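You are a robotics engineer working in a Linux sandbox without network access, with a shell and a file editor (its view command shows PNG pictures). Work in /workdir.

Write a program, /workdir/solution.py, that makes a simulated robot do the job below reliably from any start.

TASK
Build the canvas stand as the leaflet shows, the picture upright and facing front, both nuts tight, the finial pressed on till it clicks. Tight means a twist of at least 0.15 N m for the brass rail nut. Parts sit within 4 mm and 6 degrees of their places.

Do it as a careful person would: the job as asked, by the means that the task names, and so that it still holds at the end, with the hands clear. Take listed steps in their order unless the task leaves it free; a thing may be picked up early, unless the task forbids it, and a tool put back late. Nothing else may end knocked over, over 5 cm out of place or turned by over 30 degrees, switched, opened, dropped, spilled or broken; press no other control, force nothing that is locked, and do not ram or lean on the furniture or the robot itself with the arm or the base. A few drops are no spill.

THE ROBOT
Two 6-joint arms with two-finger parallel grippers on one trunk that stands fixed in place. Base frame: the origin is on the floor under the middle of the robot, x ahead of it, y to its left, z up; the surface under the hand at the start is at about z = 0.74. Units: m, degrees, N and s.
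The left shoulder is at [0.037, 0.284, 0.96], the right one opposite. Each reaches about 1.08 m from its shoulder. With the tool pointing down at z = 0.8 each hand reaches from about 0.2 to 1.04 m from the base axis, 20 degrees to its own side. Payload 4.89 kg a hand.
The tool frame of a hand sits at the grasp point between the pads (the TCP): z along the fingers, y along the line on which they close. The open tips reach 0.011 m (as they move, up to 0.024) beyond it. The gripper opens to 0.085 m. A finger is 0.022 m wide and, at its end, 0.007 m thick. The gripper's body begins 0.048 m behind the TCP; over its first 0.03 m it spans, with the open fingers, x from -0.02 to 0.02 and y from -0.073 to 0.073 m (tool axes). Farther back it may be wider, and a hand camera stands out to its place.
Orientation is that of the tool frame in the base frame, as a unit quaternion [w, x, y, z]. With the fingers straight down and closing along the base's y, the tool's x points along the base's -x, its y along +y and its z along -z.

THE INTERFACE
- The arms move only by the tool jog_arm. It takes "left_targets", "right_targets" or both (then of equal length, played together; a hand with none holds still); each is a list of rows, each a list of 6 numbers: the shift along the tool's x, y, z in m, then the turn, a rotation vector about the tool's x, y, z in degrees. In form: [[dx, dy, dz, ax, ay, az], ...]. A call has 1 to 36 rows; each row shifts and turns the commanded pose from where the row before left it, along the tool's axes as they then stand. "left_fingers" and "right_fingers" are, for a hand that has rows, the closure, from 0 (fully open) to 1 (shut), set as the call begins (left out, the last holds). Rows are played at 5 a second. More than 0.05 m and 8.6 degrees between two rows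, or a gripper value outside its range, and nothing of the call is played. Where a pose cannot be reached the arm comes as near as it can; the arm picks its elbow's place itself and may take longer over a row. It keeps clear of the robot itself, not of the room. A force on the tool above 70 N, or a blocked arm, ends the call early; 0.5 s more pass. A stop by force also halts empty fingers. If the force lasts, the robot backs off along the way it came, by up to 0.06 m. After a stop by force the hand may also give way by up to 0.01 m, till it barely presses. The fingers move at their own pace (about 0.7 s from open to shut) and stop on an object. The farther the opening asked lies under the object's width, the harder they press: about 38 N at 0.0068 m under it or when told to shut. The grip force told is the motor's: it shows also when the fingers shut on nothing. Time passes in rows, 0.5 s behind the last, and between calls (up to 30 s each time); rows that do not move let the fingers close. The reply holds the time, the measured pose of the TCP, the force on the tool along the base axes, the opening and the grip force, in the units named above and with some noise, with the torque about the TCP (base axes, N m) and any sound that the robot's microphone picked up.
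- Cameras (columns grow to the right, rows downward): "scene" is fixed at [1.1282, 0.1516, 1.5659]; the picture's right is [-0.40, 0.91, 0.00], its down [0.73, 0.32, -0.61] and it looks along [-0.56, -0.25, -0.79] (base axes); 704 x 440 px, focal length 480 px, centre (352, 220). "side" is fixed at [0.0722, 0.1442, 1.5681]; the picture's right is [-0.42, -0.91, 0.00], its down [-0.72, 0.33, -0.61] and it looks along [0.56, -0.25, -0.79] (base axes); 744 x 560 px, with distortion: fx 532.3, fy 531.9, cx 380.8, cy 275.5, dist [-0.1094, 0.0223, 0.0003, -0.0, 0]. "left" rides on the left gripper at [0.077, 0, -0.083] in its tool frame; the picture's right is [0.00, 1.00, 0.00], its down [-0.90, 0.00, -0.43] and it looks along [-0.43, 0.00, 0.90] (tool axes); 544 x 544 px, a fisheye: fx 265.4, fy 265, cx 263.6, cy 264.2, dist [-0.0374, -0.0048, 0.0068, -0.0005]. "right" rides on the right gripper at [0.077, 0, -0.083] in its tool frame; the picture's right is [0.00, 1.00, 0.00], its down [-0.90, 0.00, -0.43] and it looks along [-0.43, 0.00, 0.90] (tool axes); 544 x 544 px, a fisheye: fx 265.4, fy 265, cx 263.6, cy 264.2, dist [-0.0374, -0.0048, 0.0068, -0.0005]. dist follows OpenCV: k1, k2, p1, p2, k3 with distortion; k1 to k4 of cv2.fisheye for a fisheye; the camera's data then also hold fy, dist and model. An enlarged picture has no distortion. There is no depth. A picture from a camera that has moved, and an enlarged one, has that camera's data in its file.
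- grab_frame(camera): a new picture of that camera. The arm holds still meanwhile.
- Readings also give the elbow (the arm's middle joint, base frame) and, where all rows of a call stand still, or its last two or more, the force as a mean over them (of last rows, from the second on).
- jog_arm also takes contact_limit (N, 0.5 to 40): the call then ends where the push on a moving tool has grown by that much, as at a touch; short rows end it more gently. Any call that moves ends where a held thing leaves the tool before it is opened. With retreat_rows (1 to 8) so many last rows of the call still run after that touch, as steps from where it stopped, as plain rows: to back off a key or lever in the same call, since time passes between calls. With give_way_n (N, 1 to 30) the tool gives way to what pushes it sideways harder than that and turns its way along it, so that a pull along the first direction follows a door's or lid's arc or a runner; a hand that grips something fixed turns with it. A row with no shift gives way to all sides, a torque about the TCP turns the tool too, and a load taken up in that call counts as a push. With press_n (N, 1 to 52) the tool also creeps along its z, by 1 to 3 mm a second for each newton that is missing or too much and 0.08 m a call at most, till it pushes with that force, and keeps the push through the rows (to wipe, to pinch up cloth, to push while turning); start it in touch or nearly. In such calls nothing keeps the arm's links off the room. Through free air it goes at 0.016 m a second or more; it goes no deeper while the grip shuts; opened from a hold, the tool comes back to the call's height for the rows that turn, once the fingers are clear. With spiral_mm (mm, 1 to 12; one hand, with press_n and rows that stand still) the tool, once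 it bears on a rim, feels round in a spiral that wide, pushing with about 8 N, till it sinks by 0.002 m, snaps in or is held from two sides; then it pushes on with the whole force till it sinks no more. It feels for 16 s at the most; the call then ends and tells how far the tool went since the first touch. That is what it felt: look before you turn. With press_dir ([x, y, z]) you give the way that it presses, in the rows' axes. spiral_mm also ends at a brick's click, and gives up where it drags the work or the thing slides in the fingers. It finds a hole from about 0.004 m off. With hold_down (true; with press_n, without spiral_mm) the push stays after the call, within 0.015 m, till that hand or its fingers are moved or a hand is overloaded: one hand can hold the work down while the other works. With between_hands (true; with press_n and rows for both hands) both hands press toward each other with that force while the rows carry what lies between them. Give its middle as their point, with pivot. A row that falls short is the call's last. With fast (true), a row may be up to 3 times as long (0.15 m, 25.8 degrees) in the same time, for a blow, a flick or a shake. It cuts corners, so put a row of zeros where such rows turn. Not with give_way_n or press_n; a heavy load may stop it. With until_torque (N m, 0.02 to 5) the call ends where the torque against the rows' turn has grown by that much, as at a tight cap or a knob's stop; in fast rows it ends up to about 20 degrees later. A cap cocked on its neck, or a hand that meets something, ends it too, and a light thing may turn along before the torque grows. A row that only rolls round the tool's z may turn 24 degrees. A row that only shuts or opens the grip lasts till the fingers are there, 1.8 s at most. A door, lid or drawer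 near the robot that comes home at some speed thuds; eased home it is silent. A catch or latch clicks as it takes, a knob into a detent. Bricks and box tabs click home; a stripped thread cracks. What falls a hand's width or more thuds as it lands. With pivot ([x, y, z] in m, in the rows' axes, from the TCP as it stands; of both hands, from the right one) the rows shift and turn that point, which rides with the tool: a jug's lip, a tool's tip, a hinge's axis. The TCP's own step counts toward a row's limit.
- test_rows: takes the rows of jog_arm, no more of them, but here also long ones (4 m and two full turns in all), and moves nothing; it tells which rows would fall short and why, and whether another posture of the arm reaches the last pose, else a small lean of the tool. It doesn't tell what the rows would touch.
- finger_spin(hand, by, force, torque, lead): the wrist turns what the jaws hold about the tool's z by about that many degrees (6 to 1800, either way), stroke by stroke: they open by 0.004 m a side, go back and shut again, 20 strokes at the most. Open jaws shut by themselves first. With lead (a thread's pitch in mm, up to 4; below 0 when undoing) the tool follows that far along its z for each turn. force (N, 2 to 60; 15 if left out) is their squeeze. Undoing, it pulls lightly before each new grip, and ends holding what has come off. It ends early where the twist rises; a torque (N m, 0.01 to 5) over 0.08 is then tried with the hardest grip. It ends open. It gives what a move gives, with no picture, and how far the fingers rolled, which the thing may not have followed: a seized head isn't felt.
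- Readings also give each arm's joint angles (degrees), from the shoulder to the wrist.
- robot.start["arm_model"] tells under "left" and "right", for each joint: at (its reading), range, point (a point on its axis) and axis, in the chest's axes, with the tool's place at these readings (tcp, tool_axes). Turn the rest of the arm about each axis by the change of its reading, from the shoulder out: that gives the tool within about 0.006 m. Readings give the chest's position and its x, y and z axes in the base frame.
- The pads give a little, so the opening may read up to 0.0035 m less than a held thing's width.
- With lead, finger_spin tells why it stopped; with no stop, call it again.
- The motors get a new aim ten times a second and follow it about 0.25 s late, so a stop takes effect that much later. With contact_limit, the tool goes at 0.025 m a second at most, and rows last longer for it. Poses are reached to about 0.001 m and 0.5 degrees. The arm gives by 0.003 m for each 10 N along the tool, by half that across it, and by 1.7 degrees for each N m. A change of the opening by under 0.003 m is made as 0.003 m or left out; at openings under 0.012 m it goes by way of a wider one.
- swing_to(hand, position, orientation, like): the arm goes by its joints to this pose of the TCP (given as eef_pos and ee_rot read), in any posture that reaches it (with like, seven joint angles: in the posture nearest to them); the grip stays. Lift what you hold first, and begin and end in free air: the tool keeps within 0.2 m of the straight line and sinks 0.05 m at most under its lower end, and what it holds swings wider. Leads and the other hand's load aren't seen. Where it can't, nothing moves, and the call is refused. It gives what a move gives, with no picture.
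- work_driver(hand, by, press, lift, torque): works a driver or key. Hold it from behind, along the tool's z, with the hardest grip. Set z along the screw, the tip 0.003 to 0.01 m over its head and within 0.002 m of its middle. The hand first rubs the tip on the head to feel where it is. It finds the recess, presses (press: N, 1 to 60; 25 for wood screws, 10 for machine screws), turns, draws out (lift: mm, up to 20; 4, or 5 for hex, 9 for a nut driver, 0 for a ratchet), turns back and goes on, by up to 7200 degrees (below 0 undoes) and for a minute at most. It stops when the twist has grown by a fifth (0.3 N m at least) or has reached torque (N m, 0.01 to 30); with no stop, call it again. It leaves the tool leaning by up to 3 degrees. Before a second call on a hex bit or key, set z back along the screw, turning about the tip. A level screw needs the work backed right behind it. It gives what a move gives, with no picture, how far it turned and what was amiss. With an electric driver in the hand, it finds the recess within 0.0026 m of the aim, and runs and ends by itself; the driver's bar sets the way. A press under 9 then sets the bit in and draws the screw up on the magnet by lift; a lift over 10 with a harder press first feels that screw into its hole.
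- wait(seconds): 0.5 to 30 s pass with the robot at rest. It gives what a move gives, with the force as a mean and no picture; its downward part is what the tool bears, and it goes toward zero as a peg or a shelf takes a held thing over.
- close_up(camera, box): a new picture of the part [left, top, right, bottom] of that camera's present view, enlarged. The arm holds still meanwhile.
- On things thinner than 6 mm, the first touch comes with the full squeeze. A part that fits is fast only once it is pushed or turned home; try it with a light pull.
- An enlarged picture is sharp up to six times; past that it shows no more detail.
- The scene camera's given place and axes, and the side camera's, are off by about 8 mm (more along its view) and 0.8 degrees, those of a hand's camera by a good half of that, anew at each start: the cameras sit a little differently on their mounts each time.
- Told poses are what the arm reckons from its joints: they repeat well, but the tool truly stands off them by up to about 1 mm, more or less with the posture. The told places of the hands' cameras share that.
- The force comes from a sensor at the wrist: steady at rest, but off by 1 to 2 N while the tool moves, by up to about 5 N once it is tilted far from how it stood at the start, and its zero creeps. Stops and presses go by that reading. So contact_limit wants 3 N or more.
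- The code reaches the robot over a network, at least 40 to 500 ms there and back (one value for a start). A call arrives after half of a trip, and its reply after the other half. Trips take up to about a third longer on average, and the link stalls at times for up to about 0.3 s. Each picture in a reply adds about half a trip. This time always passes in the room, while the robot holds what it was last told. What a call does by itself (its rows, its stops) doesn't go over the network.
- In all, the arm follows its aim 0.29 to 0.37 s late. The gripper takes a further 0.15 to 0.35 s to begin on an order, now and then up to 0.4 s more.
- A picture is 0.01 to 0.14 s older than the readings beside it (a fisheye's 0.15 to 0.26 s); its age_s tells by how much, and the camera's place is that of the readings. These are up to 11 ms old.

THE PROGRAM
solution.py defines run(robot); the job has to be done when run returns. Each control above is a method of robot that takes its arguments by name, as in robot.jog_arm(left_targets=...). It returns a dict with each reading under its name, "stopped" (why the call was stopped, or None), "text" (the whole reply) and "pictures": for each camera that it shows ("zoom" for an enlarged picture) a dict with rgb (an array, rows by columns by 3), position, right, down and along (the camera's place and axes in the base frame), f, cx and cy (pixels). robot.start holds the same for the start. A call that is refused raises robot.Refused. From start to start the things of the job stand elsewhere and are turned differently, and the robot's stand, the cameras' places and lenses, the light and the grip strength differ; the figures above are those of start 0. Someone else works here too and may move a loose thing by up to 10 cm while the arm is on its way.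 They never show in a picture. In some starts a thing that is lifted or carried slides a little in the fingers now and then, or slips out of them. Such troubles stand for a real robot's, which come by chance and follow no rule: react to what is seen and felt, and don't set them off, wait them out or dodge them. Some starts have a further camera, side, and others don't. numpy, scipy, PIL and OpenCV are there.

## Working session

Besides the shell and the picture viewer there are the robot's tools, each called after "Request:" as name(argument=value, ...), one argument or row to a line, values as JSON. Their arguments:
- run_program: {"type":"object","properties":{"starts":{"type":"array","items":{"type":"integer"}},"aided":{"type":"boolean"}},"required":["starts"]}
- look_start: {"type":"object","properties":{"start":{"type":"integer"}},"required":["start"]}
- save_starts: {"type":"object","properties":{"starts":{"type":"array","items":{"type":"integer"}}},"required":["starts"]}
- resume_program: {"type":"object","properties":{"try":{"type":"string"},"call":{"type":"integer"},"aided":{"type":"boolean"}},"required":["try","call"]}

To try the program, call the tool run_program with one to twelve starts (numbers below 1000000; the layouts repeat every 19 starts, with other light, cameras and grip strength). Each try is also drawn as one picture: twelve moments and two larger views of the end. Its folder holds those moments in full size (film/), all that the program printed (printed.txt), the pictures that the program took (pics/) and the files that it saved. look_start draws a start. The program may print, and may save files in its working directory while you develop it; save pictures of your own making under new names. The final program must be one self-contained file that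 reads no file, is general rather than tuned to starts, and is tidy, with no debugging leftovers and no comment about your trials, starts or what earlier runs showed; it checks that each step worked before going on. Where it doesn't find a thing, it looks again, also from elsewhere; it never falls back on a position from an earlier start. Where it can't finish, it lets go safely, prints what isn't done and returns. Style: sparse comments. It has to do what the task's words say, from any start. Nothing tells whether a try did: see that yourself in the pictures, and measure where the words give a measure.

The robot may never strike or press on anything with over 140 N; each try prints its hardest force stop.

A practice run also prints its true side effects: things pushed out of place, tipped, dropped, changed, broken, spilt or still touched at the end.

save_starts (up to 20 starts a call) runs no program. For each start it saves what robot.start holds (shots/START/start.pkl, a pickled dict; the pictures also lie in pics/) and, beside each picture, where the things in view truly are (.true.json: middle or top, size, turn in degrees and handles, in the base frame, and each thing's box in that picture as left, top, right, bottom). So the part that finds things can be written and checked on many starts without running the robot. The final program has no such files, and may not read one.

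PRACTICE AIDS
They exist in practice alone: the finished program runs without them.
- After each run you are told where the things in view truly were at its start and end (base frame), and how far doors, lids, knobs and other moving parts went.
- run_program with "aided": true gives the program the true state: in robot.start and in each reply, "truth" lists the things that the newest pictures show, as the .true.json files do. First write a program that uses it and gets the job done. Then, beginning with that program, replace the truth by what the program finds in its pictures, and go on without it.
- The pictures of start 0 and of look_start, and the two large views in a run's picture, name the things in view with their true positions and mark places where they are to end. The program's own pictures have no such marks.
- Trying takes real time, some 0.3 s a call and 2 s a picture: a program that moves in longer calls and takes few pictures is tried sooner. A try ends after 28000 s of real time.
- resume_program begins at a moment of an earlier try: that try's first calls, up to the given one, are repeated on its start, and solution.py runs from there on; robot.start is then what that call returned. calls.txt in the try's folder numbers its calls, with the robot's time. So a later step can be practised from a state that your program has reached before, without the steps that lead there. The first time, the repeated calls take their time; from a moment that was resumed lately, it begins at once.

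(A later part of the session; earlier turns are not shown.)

```bash
cd /workdir; cat src/g_job.py; cat dev/hooks.py dev/t_steps.py dev/build.py dev/res.py dev/off.py dev/tune.py dev/lg.sh
```

```text
# The job

IN_HAND = np.array([3, 0.6, 3, 0.4, 3, 0.4])
HOPS = [(0, 0), (0, 0), (0, 0.7), (0, -0.7), (1, 0), (-1, 0), (0, 1.4), (0, -1.4), (0, 0)]


def sure(score):
    return score.share > 0.45 and score.count > 15


def ball(centre, radius):
    return centre + radius * np.r_[np.eye(3), -np.eye(3)]


def picture(view, canvas):
    """Whether the view shows the canvas's painted face, and whether its sky is at the canvas's top."""
    T = canvas.chain(view.tools)[-1][1]
    y = 8 * np.sign(carry(inv(T), view.camera[:3, 3])[1])
    points = carry(T, [[(x, y, z) for x in range(-56, 57, 8)] for z in (12, 24, 60, 120, 156, 168)])
    r, g, b = np.moveaxis(view.sample(view.rgb, points, np.nan), -1, 0)
    total = r + g + b + 20
    return np.nanmedian((r + b - 2 * g) / total) > 0.12, np.nanmedian(((b - g) / total)[4:]) > np.nanmedian(((b - g) / total)[:2])


class Job(Planner):
    def __init__(self, robot):
        super().__init__(robot)
        self.seats = []

    def stand(self):
        return [self.foot] + [s.part for s in self.seats if s.part]

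    def stand_knobs(self, play=2):
        return [lying(self.foot, play, 1, 0.2)] + [s.knob() for s in self.seats if s.part]

    def sight(self, arm, part):
        """Corrects a loose part's pose from the arm's camera, and tells how far off it was."""
        before, points = part.pose, carry(part.pose, part.shape.corners)
        views = self.look((arm, np.r_[points, ball(part.middle, 25)]))
        score = fit(views, [part], [lying(part, 4)], self.things)[part]
        if not sure(score):
            part.put(before, part.parent)
            knob = lying(part, 5)
            part.T = spot(views, knob, [t for t in self.things if t is not part])
            score = fit(views, [part], [lying(part, 4)], self.things)[part]
        if not sure(score):
            part.put(before, part.parent)
            raise Missing('the %s is not where it was' % part.shape.name)
        return norm(carry(part.pose, part.shape.corners) - points, axis=1).max()

    def pick(self, move):
        arm, part, grip = move.arm, move.part, move.grip

        def tool(back):
            return skewed((part.pose @ move.spin @ grip.T)[None], np.array([grip.width]), move.skew)[0] @ shift(0, 0, -back)

        arm.fingers(grip.width + OPENING)
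        self.go(arm, arm.solve(tool(70))[0])
        self.sight(arm, part)
        self.make_way(arm, arm.solve(tool(0)))
        arm.line(tool(28), 15, 1)
        self.sight(arm, part)
        if arm.line(tool(0), 4, contact_limit=6) and offset(arm.T, tool(0))[2] > 3:
            arm.line(tool(70))
            raise Trouble('the fingers met something beside the %s' % part.shape.name)
        arm.fingers(grip.width - 7)
        if not -3.6 < arm.width - grip.width < 2.5 or arm.squeeze < 8:
            arm.fingers(grip.width + OPENING)
            arm.line(tool(70))
            raise Missing('the fingers did not get the %s' % part.shape.name)
        arm.held, arm.grasp = part, grip
        part.T, part.parent = inv(grip.T), arm
        arm.nudge(50 * Z, 12)

    def in_hand(self, arm, scale=1):
        part = arm.held
        return Knob(part, IN_HAND * scale, inv(part.T) @ shift(0, 0, 10))

    def release(self, arm, parent):
        part, arm.held = arm.held, None
        arm.fingers(arm.grasp.width + OPENING)
        part.put(part.pose, parent)
        arm.line(arm.T @ shift(0, 0, -70), 12, 1)

    def set_down(self, arm, pose):
        part = arm.held

        def tool(height):
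            return moved(pose, height * Z) @ inv(part.T)

        self.go(arm, arm.solve(tool(35))[0])
        views = self.look((arm, carry(part.pose, part.shape.corners)))
        fit(views, [part], [self.in_hand(arm)], self.things)
        arm.line(tool(7), 12)
        arm.line(tool(-4), 1, contact_limit=3.5)
        self.release(arm, self.table)
        part.put(moved(pose, (part.middle - carry(pose, part.shape.middle)) * [1, 1, 0]), self.table)
        part.settle()

    def mouth(self, seat, rim):
        """Points round the place where the part meets the rim."""
        return np.concatenate([ball(p, 22) for p in carry(seat.before(rim), seat.tips)])

    def post_watcher(self, arm, seat, rim):
        """Brings the idle arm's camera to where it sees the rim from another side."""
        points, inward = self.mouth(seat, rim), seat.inward
        tools = [seat.before(d) @ inv(arm.held.T) for d in (rim, seat.rims[0] + HOVER, rim / 2, 0)]
        own = unit(carry(tools[0], MOUNT[:3, 3]) - points.mean(0))

        def wish(ways, _):
            return 3 * (ways @ own) ** 2 + 4 * np.abs(ways @ inward + 0.45)

        watcher, far = self.other(arm), 170 + np.ptp(points, axis=0).max() * 0.6
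        try:
            postures = arm.solve(tools + [tools[-1] @ shift(0, 0, -70)])
            q = self.vantage([watcher], points, (far, 1.3 * far, 1.7 * far), wish, [arm.held], postures)[1]
            watcher.travel(q)
        except Slipped:
            raise
        except Trouble:
            return None
        return watcher

    def measure(self, arm, watcher, seat, rim, scale=1):
        """Corrects the poses of the held part and of the stand."""
        part, points = arm.held, self.mouth(seat, rim)
        whole = np.r_[points, carry(part.pose, part.shape.corners)]
        views = self.look((arm, whole), *[(watcher, points)] * bool(watcher))
        knobs = [self.in_hand(arm, scale)] + self.stand_knobs(2 * scale)
        knobs += [Knob(v.tools[v.arm], 2 * self.slack) for v in views if v.arm is watcher]
        scores = fit(views, [part] + self.stand(), knobs, self.things)
        return scores

    def thread(self, arm, watcher, seat, rim, end):
        """Gets the held part past the rim, and on to the distance end."""
        part = arm.held

        def tool(distance, hop=(0, 0)):
            return seat.before(distance) @ shift(*hop, 0) @ inv(part.T)

        for hop in HOPS:
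            arm.line(tool(rim + 4, hop), 3, 1, contact_limit=seat.touch + 3)
            self.measure(arm, watcher, seat, rim, 0.4)
            arm.line(tool(rim + 2, hop), 2)
            arm.nudge((seat.distance(part) - max(rim - 6, end)) * seat.inward, 1, contact_limit=seat.touch)
            if seat.distance(part) < rim - 3:
                return
            arm.nudge(-8 * seat.inward)
        raise Trouble('the %s does not go in' % part.shape.name)

    def insert(self, arm, seat):
        part = arm.held
        self.go(arm, arm.solve(seat.hover @ inv(part.T))[0])
        watcher = self.post_watcher(arm, seat, seat.rims[0])
        self.measure(arm, watcher, seat, seat.rims[0])
        arm.line(seat.before(seat.rims[0] + 12) @ inv(part.T), 8, 1)
        self.measure(arm, watcher, seat, seat.rims[0], 0.5)
        for rim in seat.rims:
            self.thread(arm, watcher, seat, rim, 0)
        if seat.shape.name == 'nut':
            self.screw(arm, seat)
            watcher = None
        else:
            arm.nudge((seat.distance(part) + 3 + seat.push / 1.8) * seat.inward, 2, contact_limit=seat.push)
            self.measure(arm, watcher, seat, 0, 0.5)
            self.release(arm, self.foot)
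        seat.part, part.seat = part, seat
        self.confirm(arm, watcher, seat)

    def screw(self, arm, seat):
        rolls = arm.solve([arm.T @ turn(0, 0, a) for a in range(0, 360, 20)])
        self.make_way(arm, rolls[np.isfinite(rolls).all(1)])
        nut, arm.held = arm.held, None
        nut.put(seat.pose, self.foot)
        for _ in range(5):
            reply = self.call('finger_spin', hand=arm.name, by=1800, force=15, torque=0.25, lead=1)
            if 'torque asked' in (reply['stopped'] or ''):
                break
        arm.line(arm.T @ shift(0, 0, -70), 12, 1)

    def orient(self, canvas):
        """Turns the canvas's frame so that the picture is on its front, with the purple sky at the top."""
        T = canvas.pose
        side = np.sign((self.foot.middle - canvas.middle) @ T[:3, 1] + 1e3 * T[2, 1])
        normal = unit(side * T[:3, 1] + 0.7 * Z)
        view = self.inspect(carry(T, canvas.shape.corners), (300, 360, 430), lambda ways, tools: 4 * (1 - ways @ normal),
                            ignore=[canvas])
        fit([view], [canvas], [lying(canvas)], self.things)
        shown, upright = picture(view, canvas)
        facing_front = carry(inv(canvas.pose), view.camera[:3, 3])[1] < 0
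        flips = turn(0, 180 * (shown and not upright), 180 * (shown != facing_front))
        canvas.T = canvas.T @ shift(*canvas.shape.middle) @ flips @ shift(*-canvas.shape.middle)
        canvas.settle()

    def confirm(self, arm, watcher, seat):
        points = np.r_[self.mouth(seat, 0), carry(seat.pose, seat.shape.corners)]
        views = self.look(*[(a, points) for a in (arm, watcher) if a])
        knobs = [k for k in self.stand_knobs() if k.body is not seat.part] + [seat.knob(4)]
        knobs += [Knob(v.tools[v.arm], 2 * self.slack) for v in views if v.arm is watcher]
        fit(views, self.stand(), knobs, self.things)

    def refind(self, part):
        """Looks for a part that was moved or has fallen: round where it was, and then all over the mat."""
        centre, reach = np.r_[part.middle[:2], self.table.T[2, 3]], 130 + part.shape.radius
        area = box((-140, 140), (-140, 140), (-1, 1), shift(*centre[:2], 0))
        views = [self.inspect(patch(centre, reach), (380, 330, 450), aim=18)]
        self.things.remove(part)
        self.gather(views, area, True)
        self.sweep(True)

    def fetch(self, seat, shunned):
        """Gets a part for the seat into a hand, in a grip that suits the seat."""
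        for _ in range(3):
            move = self.plan(seat, [t for t in self.things if t.shape is seat.shape and not t.seat], shunned)
            try:
                self.pick(move)
            except Missing:
                self.refind(move.part)
                continue
            if move.stop is None:
                return move.arm
            self.set_down(move.arm, move.stop)
        raise Trouble('no good grip on the %s' % seat.shape.name)

    def step(self, seat):
        if seat.shape.name == 'canvas':
            self.orient(next(t for t in self.things if t.shape is seat.shape))
        self.insert(self.fetch(seat, []), seat)
# ---- dev hooks (not in the final program)
import pickle as _pk, time as _tm, os as _os, traceback as _tb
np.set_printoptions(precision=1, suppress=True, linewidth=220)
_LOG = open('log.txt', 'w') if not globals().get('OFFLINE') else None
_S = dict(clock=0, nv=0, nf=0, ncall=0, cell=None, t0=_tm.time())
def log(*a):
    t = '%6.1f c%d ' % (_S['clock'], _S['ncall']) + ' '.join(str(x) for x in a)
    if _LOG: _LOG.write(t + '\n'); _LOG.flush()
    else: print(t)
def tname(b):
    return b.shape.name if hasattr(b, 'shape') else getattr(b, 'name', 'lens' if isinstance(b.parent, Arm) else 'tool')
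def dump_state(c):
    def ref(p): return ('arm', p.name) if isinstance(p, Arm) else ('table',) if p is c.table else ('thing', c.things.index(p))
    return dict(slack=c.slack, fisheye=[{k: v for k, v in a.fisheye.items() if k != 'rgb'} for a in c.arms], table=c.table.T, mat=tuple(c.mat), clutter=[tuple(s) for s in c.clutter],
                things=[dict(name=t.shape.name, T=t.T, parent=ref(t.parent), up=t.up, level=t.level, seat=t.seat and 1 + c.seats.index(t.seat)) for t in c.things],
                arms=[dict(T=a.T, q=a.q, width=a.width, lens=a.lens.T, trim=a.trim, grasp=a.grasp and tuple(a.grasp)) for a in c.arms])
def load_state(c, d, arms=True):
    c.table.T = d['table']; c.mat = Solid(*d['mat']); c.clutter = [Solid(*s) for s in d['clutter']]
    c.things = [Thing(SHAPES[t['name']], t['T'], c.table) for t in d['things']]
    c.foot = c.things[0] if c.things else None; c.slack = d.get('slack', c.slack); c.seats = leaflet_steps(c.foot) if c.foot else []
    for a, e in zip(c.arms, d['arms']):
        a.lens.T = e['lens']; a.grasp = e['grasp'] and Grip(*e['grasp']); a.held = None
        if arms: a.T, a.q, a.width, a.trim = e['T'], e['q'], e['width'], e['trim']
    for t, e in zip(c.things, d['things']):
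        p = e['parent']; t.up, t.level = e['up'], e['level']
        if p[0] == 'arm': t.parent = c.arms[p[1] == 'right']; t.parent.held = t
        if p[0] == 'thing': t.parent = c.things[p[1]]
        if e['seat']:
            t.seat = c.seats[e['seat'] - 1]; t.seat.part = t
def overlay(view, things, around, reach=0.9):
    im = cv2.resize(view.raw, None, fx=1.5, fy=1.5, interpolation=cv2.INTER_CUBIC)
    for t in things:
        e = view.visible(t, around)
        if len(e) < 1: continue
        m = view.match(t.chain(view.tools)[-1][1], e, reach)
        for uv, g in zip(view.project(m.points), m.good):
            cv2.circle(im, tuple(int(((x + .5) * 1.5 - .5) * 8) for x in uv), 11, (0, 255, 0) if g else (255, 0, 60), -1, 16, 3)
    return im
def save_jpg(name, im): cv2.imwrite(name, im[..., ::-1], [1, 88])
_vi = View.__init__
def _vinit(self, arm, picture, tools, hands):
    _vi(self, arm, picture, tools, hands); self.raw = np.ascontiguousarray(picture['rgb']); self.id = _S['nv']; _S['nv'] += 1; _S['ncall'] += 1
    if _LOG:
        d = {k: v for k, v in picture.items() if k != 'rgb'}; d['png'] = cv2.imencode('.png', self.raw)[1]
        _pk.dump(dict(picture=d, arm=arm.name, state=dump_state(arm.cell)), open('v%03d.pkl' % self.id, 'wb'))
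        log('view', self.id, arm.name, 'f', self.f, 'eye', self.camera[:3, 3], 'faint %.1f' % self.faint, 'cam-tcp', offset(arm.T, self.told)[:3])
View.__init__ = _vinit
_fit = fit; _quiet = [0]
def fit(views, things, knobs, around, *a, **k):
    t0 = _tm.process_time(); before = [kn.body.T for kn in knobs]; r = _fit(views, things, knobs, around, *a, **k)
    if not _quiet[0]:
        log('fit', _S['nf'], 'views', [v.id for v in views], ' '.join('%s(%.2f %.2f %d)' % (tname(t), *r[t]) for t in things), '%.1fs' % (_tm.process_time() - t0))
        log('      ', ' '.join('%s%s' % (tname(kn.body), np.array2string(kn.value(), precision=2, floatmode='fixed', sign='+').replace(' ', ',')) for kn in knobs))
        if _LOG:
            for v in views: save_jpg('f%03d_%03d.jpg' % (_S['nf'], v.id), overlay(v, things, around))
        _S['nf'] += 1
    return r
_loc = Cell.locate
def _locate(self, shape, views, area, known, *a, **k):
    t0 = _tm.process_time(); _quiet[0] += 1
    try: t, s = _loc(self, shape, views, area, known, *a, **k)
    finally: _quiet[0] -= 1
    log('locate', shape.name, [v.id for v in views], '(%.2f %.2f %d)' % tuple(s), t and t.middle, t and t.pose[:3, 0].round(2).tolist(), t and t.up, '%.1fs' % (_tm.process_time() - t0))
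    return t, s
Cell.locate = _locate
_call = Cell.call
def _ccall(self, tool, **k):
    _S['cell'] = self; r = _call(self, tool, **k); _S['clock'] = r['clock']; _S['ncall'] += 1
    h = k.get('hand') or ('left' if 'left_targets' in k else 'right'); a = self.arms[h == 'right']
    rows = np.array(k.get(h + '_targets', [[0] * 6])); extra = {x: y for x, y in k.items() if 'targets' not in x}
    tail = [l for l in r['text'].split('\n') if not l.startswith(('left_', 'right_', 'chest', 'clock')) and 'joints allow a turn' not in l]
    log('  ', tool, h[0], len(rows), 'd', rows[:, :3].sum(0) * 1000, extra or '', '->', a.T[:3, 3], 'F', a.force, 'M', r[h + '_wrist_torque'], 'w %.1f/%.0f' % (a.width, a.squeeze),
        ' '.join(tail).replace('the force on the tool changed by as much as was asked; the commanded pose now lies on the row\'s line, as far along as the tool got', 'TOUCH'))
    return r
Cell.call = _ccall
def wrap(cls, name, show=lambda self, r, *a, **k: ''):
    f = getattr(cls, name)
    def g(self, *a, **k):
        t0 = _tm.process_time()
        try: r = f(self, *a, **k)
        except Trouble as e:
            log('!!', name, type(e).__name__, e); raise
        log(name, show(self, r, *a, **k), '%.1fs' % (_tm.process_time() - t0)); return r
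    setattr(cls, name, g)
wrap(Cell, 'vantage', lambda s, r, *a, **k: '%s %s' % (r[0].name, r[1].round()))
wrap(Arm, 'route', lambda s, r, *a, **k: '%s %d legs' % (s.name, len(r)))
wrap(Cell, 'find_mat', lambda s, r, *a, **k: '%s %s' % (s.mat.T[:3, 3], s.mat.half))

def _mv(s, mv, *a, **k):
    P = mv.part.pose @ mv.spin @ mv.grip.T
    return '%s %s cost %.1f w %.0f at %s z %s cam %s skew %d stop %s' % (mv.part.shape.name, mv.arm.name, mv.cost, mv.grip.width, mv.grip.T[:3, 3], P[:3, 2], P[:3, 0], mv.skew, mv.stop is not None and mv.stop[:3, 3])
wrap(Planner, 'plan', _mv)
def _rel(s, r, arm, watcher, seat, *a, **k):
    part = arm.held or seat.part
    return 'seat->part ' + np.array2string(offset(seat.pose, part.pose), precision=2) + ' foot %s' % s.foot.T[:3, 3]
wrap(Job, 'measure', _rel); wrap(Job, 'confirm', _rel)
for _n in ('pick', 'set_down', 'thread', 'release'): wrap(Job, _n)
wrap(Job, 'sight', lambda s, r, *a, **k: '%.1f' % r)
def mark(c, name):
    _pk.dump(dict(dump_state(c), call=_S['ncall']), open('state_%s.pkl' % name, 'wb')); log('== MARK', name, 'call', _S['ncall'])
def resumed(robot, blob):
    import base64, types
    d = _pk.loads(base64.b64decode(blob)); _S['ncall'] = d['call']
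    start = dict(robot.start); start['pictures'] = {n: dict(f, rgb=np.zeros((544, 544, 3), np.uint8)) for n, f in zip(('left', 'right'), d['fisheye'])}
    class R:
        def __getattr__(s, n): return start if n == 'start' else getattr(robot, n)
    c = Job(R()); load_state(c, d); return c

_pic = picture
def picture(view, canvas):
    r = _pic(view, canvas); log('picture', view.id, r); return r
def run(robot):
    try:
        if 'BLOB' in globals(): c = resumed(robot, BLOB)
        else:
            c = Job(robot); c.survey(); c.seats = leaflet_steps(c.foot); mark(c, 0)
        for k, seat in enumerate(c.seats[:UPTO]):
            if not seat.part:
                c.step(seat); mark(c, k + 1)
    except Exception as e:
        log(_tb.format_exc()); print('EXC', repr(e))
    print(_S['clock'], 'cpu %.0f wall %.0f' % (_tm.process_time(), _tm.time() - _S['t0']))
import glob,sys,os
os.chdir('/workdir')
def core(): return '\n\n'.join(open(f).read().rstrip()+'\n' for f in sorted(glob.glob('src/*.py')))
def load():
    import types
    m=types.ModuleType('sol'); sys.modules['sol']=m
    for f in sorted(glob.glob('src/*.py')): exec(compile(open(f).read(),f,'exec'),m.__dict__)
    return m
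if __name__=='__main__':
    s=core()
    for f in sys.argv[1:]: s+='\n\n'+(open(f).read() if os.path.exists(f) else f)+'\n'
    open('solution.py','w').write(s); print(len(s.splitlines()),'lines')
"""res.py RUN MARK UPTO [test file]: builds solution.py to resume from a mark"""
import sys,base64,pickle,subprocess
run,mk,upto=sys.argv[1:4]; b=open(f'/workdir/runs/{run}/state_{mk}.pkl','rb').read()
subprocess.run(['python3','/workdir/dev/build.py','dev/hooks.py','BLOB=%r\nUPTO=%s'%(base64.b64encode(b).decode(),upto)]+(sys.argv[4:] or ['dev/t_steps.py']))
print('resume',run,'call',pickle.loads(b)['call'])
"""offline helpers: m = module with hooks; mock robot"""
import sys,pickle,os,numpy as np,cv2,time
sys.path.insert(0,'/workdir/dev')
import build,truth
m=build.load(); m.OFFLINE=True
exec(compile(open('/workdir/dev/hooks.py').read(),'dev/hooks.py','exec'),m.__dict__)
for f in ('hooks2',):
    if os.path.exists(f'/workdir/dev/{f}.py'): exec(compile(open(f'/workdir/dev/{f}.py').read(),f,'exec'),m.__dict__)
from scipy.spatial.transform import Rotation as Rot
class Mock:
    def __init__(s,k=0): s.start=truth.start(k); s.r=dict(s.start); s.r.update(stopped=None,text='',clock=0); s.rows=0
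    def jog_arm(s,**k):
        for a in s.cell.arms:
            if a.name+'_targets' not in k: continue
            T=a.T@m.inv(a.trim); rows=k[a.name+'_targets']; assert 1<=len(rows)<=36
            for r in rows:
                r=np.array(r,float); assert m.norm(r[:3])<=.05 and m.norm(r[3:])<=8.6,r
                T=T@m.twist(r*np.repeat([1000,1],3))
            q=a.solve(T)[0]
            if np.isfinite(q).all(): s.r[a.name+'_joint angles']=np.insert(q,2,0)
            s.r[a.name+'_eef_pos']=T[:3,3]/1000; s.r[a.name+'_ee_rot']=np.roll(Rot.from_matrix(T[:3,:3]).as_quat(),1)
            s.r['clock']+=len(rows)*.2+.8
            if a.name+'_fingers' in k: s.r[a.name+'_gripper_width']=.0855*(1-k[a.name+'_fingers'])
        return s.r
def cell(k=0):
    r=Mock(k); c=getattr(m,'Job',m.Cell)(r); r.cell=c; return c
def view(c,run,i,state=True,tools=None):
    d=pickle.load(open(f'/workdir/runs/{run}/v{i:03d}.pkl','rb')); p=dict(d['picture']); p['rgb']=cv2.imdecode(p['png'],1)
    if state: m.load_state(c,d['state'])
    else:
        for a,e in zip(c.arms,d['state']['arms']): a.T,a.q,a.width=e['T'],e['q'],e['width']
    a=c.arms[d['arm']=='right']
    v=m.View(a,p,tools or {x:m.Body(x.T) for x in c.arms},a.solids()[7:-2]+c.other(a).solids()); v.id=i; return v
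def from_truth(c,k):
    c.things=[]; L=truth.load(k); out=[]
    foot=[t for t in L if t['name']=='easel foot'][0]
    L.sort(key=lambda t:(t is not foot,t['name']!='leaflet',abs(t['centre'][1]-foot['centre'][1])))
    nl=0
    for t in L:
        n=t['name'].split()[-1]; s=m.SHAPES[n]; x,y=np.array(t['centre'][:2])*1000
        if n=='leaflet':
            nl+=1
            if nl>1: continue
        T=m.shift(x,y,0)@m.turn(0,0,t['yaw'])
        if n in('upright','mast'): T=T@m.shift(0,0,s.corners[:,1].max())@m.turn(-90,0,0)@m.shift(*-s.middle)
        else: T=T@s.rests[0]
        c.things.append(m.Thing(s,T,c.table))
    c.foot=c.things[0]; lf=c.things[1].T
    fx,fy=c.foot.T[:2,3]
    c.mat=m.box((-360,360),(-175,175),(-1,1),m.shift(fx,fy+50,0)@m.turn(0,0,180))
    return c
def show(ims,out='/tmp/o.png',cols=3,scale=1,labels=None):
    from sheet import sheet; from PIL import Image
    sheet([Image.fromarray(i) for i in ims],out,cols,scale,labels)
"""scan shape parameters: residual of a fit over saved views"""
import sys; sys.path.insert(0,'/workdir/dev')
from off import *
m._quiet[0]=1
SRC=open('/workdir/src/b_parts.py').read()
def variant(name,*subs):
    s=SRC
    for a,b in subs: assert a in s,a; s=s.replace(a,b)
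    s=s[:s.index('SHAPES = {')]; d=dict(m.__dict__); exec(s,d); return d[name+'_shape']()
def trial(name,shape,groups,near=None,save=None):
    m.SHAPES[name]=shape; tot=[]; ims=[]
    for run,ids in groups:
        c=cell(0); vs=[view(c,run,ids[0])]; vs+=[view(c,run,i,False,vs[0].tools) for i in ids[1:]]
        ts=[t for t in c.things if t.shape.name==name and len(np.concatenate([v.visible(t,c.things) for v in vs]))>15]
        kn=[m.Knob(t,[2,2,2,2,2,2*bool(shape.spins)]) for t in ts]+[m.Knob(v.tools[v.arm],[1,1,1,.1,.1,.1]) for v in vs[1:] if v.arm is not vs[0].arm]
        if not ts: continue
        m.fit(vs,ts,kn,c.things)
        for v in vs:
            for t in ts:
                e=v.visible(t,c.things)
                if near: e=e[near(e[:,:3])]
                if len(e): k=v.match(t.chain(v.tools)[-1][1],e,1.0); tot+=list(np.where(k.weight>0,np.exp(-(k.miss/.25)**2),0))
            if save: ims.append(m.overlay(v,ts,c.things))
    if save: show(ims,save,3,.6)
    return round(float(np.mean(tot)),3),len(tot)
#!/bin/bash
# lg.sh RUN [from-pattern] [to-pattern]
f=/workdir/runs/$1/log.txt
sed -n "/${2:-.}/,/${3:-ZZZZ}/p" $f | grep -v " view \| route \| release \| pick  \| thread  " | sed -E 's/ [a-z]+\(0.00 1.00 0\)//g; s/ [a-z]+\[[-+]0.0[0-9](,[-+]0.0[0-9])+\]//g; s/jog_arm //; s/ +/ /g; s/M \[[^]]*\] //; s/stopped in row ([0-9]+) \([a-z]+ hand\):/row \1/; s/contact_limit/lim/; s/(_fingers.: 0...)[0-9]*/\1/; s/ [0-9.]+s$//' | cut -c1-${W:-230}
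```

```bash
cd /workdir; cat dev/plan_test.py dev/truth.py dev/sheet.py; ls; ls runs shots; ls runs/019_start0 | head -30; df -h . | tail -1
```

```text
import sys; sys.path.insert(0,'/workdir/dev')
from off import *
m.log=lambda *a:None
def describe(mv):
    g=mv.grip; P=mv.part.pose@mv.spin@g.T
    return '%s%.1f%s'%(mv.arm.name[0].upper(),mv.cost,'s' if mv.skew else '')
def one(k,verbose=False):
    r=Mock(k); c=m.Planner(r); r.cell=c; from_truth(c,k)
    if not any(t.shape.name=='block' for t in c.things):
        cv=[t for t in c.things if t.shape.name=='canvas'][0]; c.things.append(m.Thing(m.SHAPES['block'],cv.T@m.shift(0,0,-8),c.table))
    c.mat=m.box((-338,338),(-157,157),(-1,1),m.shift(c.foot.T[0,3],c.foot.T[1,3]+42,0)@m.turn(0,0,180))
    c.clutter[1]=m.box((-230,300),(110,350),(0,270),c.things[1].T); c.fence()
    seats=m.leaflet_steps(c.foot); out=[]; t0=time.time()
    for s in seats:
        parts=[t for t in c.things if t.shape is s.shape and not t.seat]; txt=s.shape.name[:3]+':'
        for _ in range(3):
            try: mv=c.plan(s,parts,[])
            except m.Trouble as e: txt+='FAIL'; mv=None; break
            txt+=describe(mv)
            if verbose:
                P=mv.part.pose@mv.spin@mv.grip.T; E=(s.pose if mv.stop is None else mv.stop)@mv.grip.T
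                print(s.shape.name,describe(mv),'w',mv.grip.width,'at',mv.grip.T[:3,3],'pick z',P[:3,2].round(2).tolist(),'cam',P[:3,0].round(1).tolist(),'| end z',E[:3,2].round(2).tolist(),'cam',E[:3,0].round(1).tolist(),E[:3,3],mv.arm.solve(E)[0].round())
            if mv.stop is None: break
            txt+='>'; mv.part.put(mv.stop,c.table); mv.part.settle()
        p=mv.part if mv else parts[0]; p.put(s.pose,c.foot); p.seat=s; s.part=p; out.append(txt)
    print(k,' '.join(out),'%.0fs'%(time.time()-t0),flush=True)
if __name__=='__main__':
    ks=[int(a) for a in sys.argv[1:] if a!='v']
    for k in ks: one(k,'v' in sys.argv)
def setup(k,upto):
    r=Mock(k); c=m.Planner(r); r.cell=c; from_truth(c,k)
    c.mat=m.box((-338,338),(-157,157),(-1,1),m.shift(c.foot.T[0,3],c.foot.T[1,3]+42,0)@m.turn(0,0,180))
    c.clutter[1]=m.box((-230,300),(110,350),(0,270),c.things[1].T); c.fence()
    seats=m.leaflet_steps(c.foot)
    for s in seats[:upto]:
        p=[t for t in c.things if t.shape is s.shape and not t.seat][0]; p.put(s.pose,c.foot); p.seat=s; s.part=p
    return c,seats
def why(c,part,pose,G,out=m.Z,reach=50,top=3):
    tools=pose@np.array([g.T for g in G]); res=[]
    named=[(n,[s]) for n,s in zip(('robot','neck','wall'),m.ROBOT)]+[('clutter%d'%i,[s.at(c.table.T)]) for i,s in enumerate(c.clutter)]+[(t.shape.name,t.solids()) for t in c.things if t is not part]+[('table',[c.top(12)])]
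    for a in c.arms:
        o=c.other(a); nm=named+[('other',o.bulk(o.rest)[:7])]; allS=[s for _,ss in nm for s in ss]; rows=[]
        for g,T in zip(G,tools):
            stops=[(m.moved(T,d*out),0) for d in np.linspace(0,reach,3)]+[(T@m.shift(0,0,-d),m.OPENING) for d in (0,20,45,70)]
            q=a.solve(np.array([s for s,_ in stops]))
            b=m.gripper_balls(g.width)
            if not np.isfinite(q).all() or (m.carry(T,b[:,:3])[:,2]-b[:,3]).min()<740: continue
            gp=[a.room(qq,m.gripper_balls(g.width+e),allS)[0] for qq,(_,e) in zip(q,stops)]; k=int(np.argmin(gp))
            rows.append((gp[k],k,g,q[k],stops[k][1],T))
        rows.sort(key=lambda r:-r[0]); print('  ',a.name,len(rows),'in reach')
        for gp,k,g,q,e,T in rows[:top]:
            bl=min((a.room(q,m.gripper_balls(g.width+e),ss)[0],n) for n,ss in [('self',[])]+nm)
            print('      %.1f stop %d'%(gp,k),bl[1],'w',g.width,g.T[:3,3].round(),'z',T[:3,2].round(1).tolist())
import json,glob,pickle
def load(s):
    T={}
    for f in glob.glob(f'/workdir/shots/{s}/pics/*.true.json'):
        for t in json.load(open(f))['things']:
            T[(t['name'],tuple(t['centre']))]=t
    return [T[k] for k in sorted(T)]
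def start(s): return pickle.load(open(f'/workdir/shots/{s}/start.pkl','rb'))
import sys
from PIL import Image, ImageDraw
def sheet(files, out, cols=3, scale=1.0, labels=None):
    ims=[Image.open(f).convert('RGB') if isinstance(f,str) else f for f in files]
    w=int(max(i.width for i in ims)*scale); h=int(max(i.height for i in ims)*scale)
    rows=(len(ims)+cols-1)//cols
    S=Image.new('RGB',(w*cols,h*rows))
    for k,i in enumerate(ims):
        i=i.resize((int(i.width*scale),int(i.height*scale)),Image.LANCZOS)
        d=ImageDraw.Draw(i); t=labels[k] if labels else (files[k][-40:] if isinstance(files[k],str) else str(k))
        d.rectangle([0,0,6*len(t)+4,12],fill=(0,0,0)); d.text((2,0),t,fill=(255,255,0))
        S.paste(i,((k%cols)*w,(k//cols)*h))
    S.save(out)
if __name__=='__main__':
    sheet(sys.argv[4:],sys.argv[1],int(sys.argv[2]),float(sys.argv[3]))
dev
pics
runs
shots
solution.py
src
start0
runs:
002_start17
003_start17
004_start0
005_start0
007_start3
008_start3
009_start22
009_start3
009_start41
010_start0
010_start1
010_start10
010_start14
010_start2
010_start5
011_start5
012_start0
012_start10
012_start14
012_start5
013_start0
013_start10
013_start14
013_start5
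014_start0
015_start0
016_start0
017_start0
018_start0
019_start0

shots:
0
1
10
1000
11
12
13
14
16
17
18
19
2
20
21
3
33
34
36
4
5
5003
53
6
7
72
8
9
calls.txt
f000_000.jpg
f001_001.jpg
f002_002.jpg
f003_003.jpg
f004_004.jpg
f005_005.jpg
f006_006.jpg
f006_007.jpg
f007_008.jpg
f007_009.jpg
f008_010.jpg
f008_011.jpg
f009_012.jpg
f010_013.jpg
f011_014.jpg
f012_015.jpg
f013_016.jpg
f014_017.jpg
f015_018.jpg
f015_019.jpg
f016_020.jpg
f016_021.jpg
f017_022.jpg
f017_023.jpg
f018_024.jpg
f018_025.jpg
f019_026.jpg
f019_027.jpg
f020_028.jpg
/dev/vda        252G  2.3G   79G   3% /
```

```bash
cd /workdir; ls pics; ls runs/019_start0 | grep -v '^f0\|^v0' 
```

```text
calls.txt
film
film.png
log.txt
pics
printed.txt
solution.py
state_10.pkl
state_11.pkl
state_12.pkl
state_13.pkl
state_7.pkl
state_8.pkl
state_9.pkl
```

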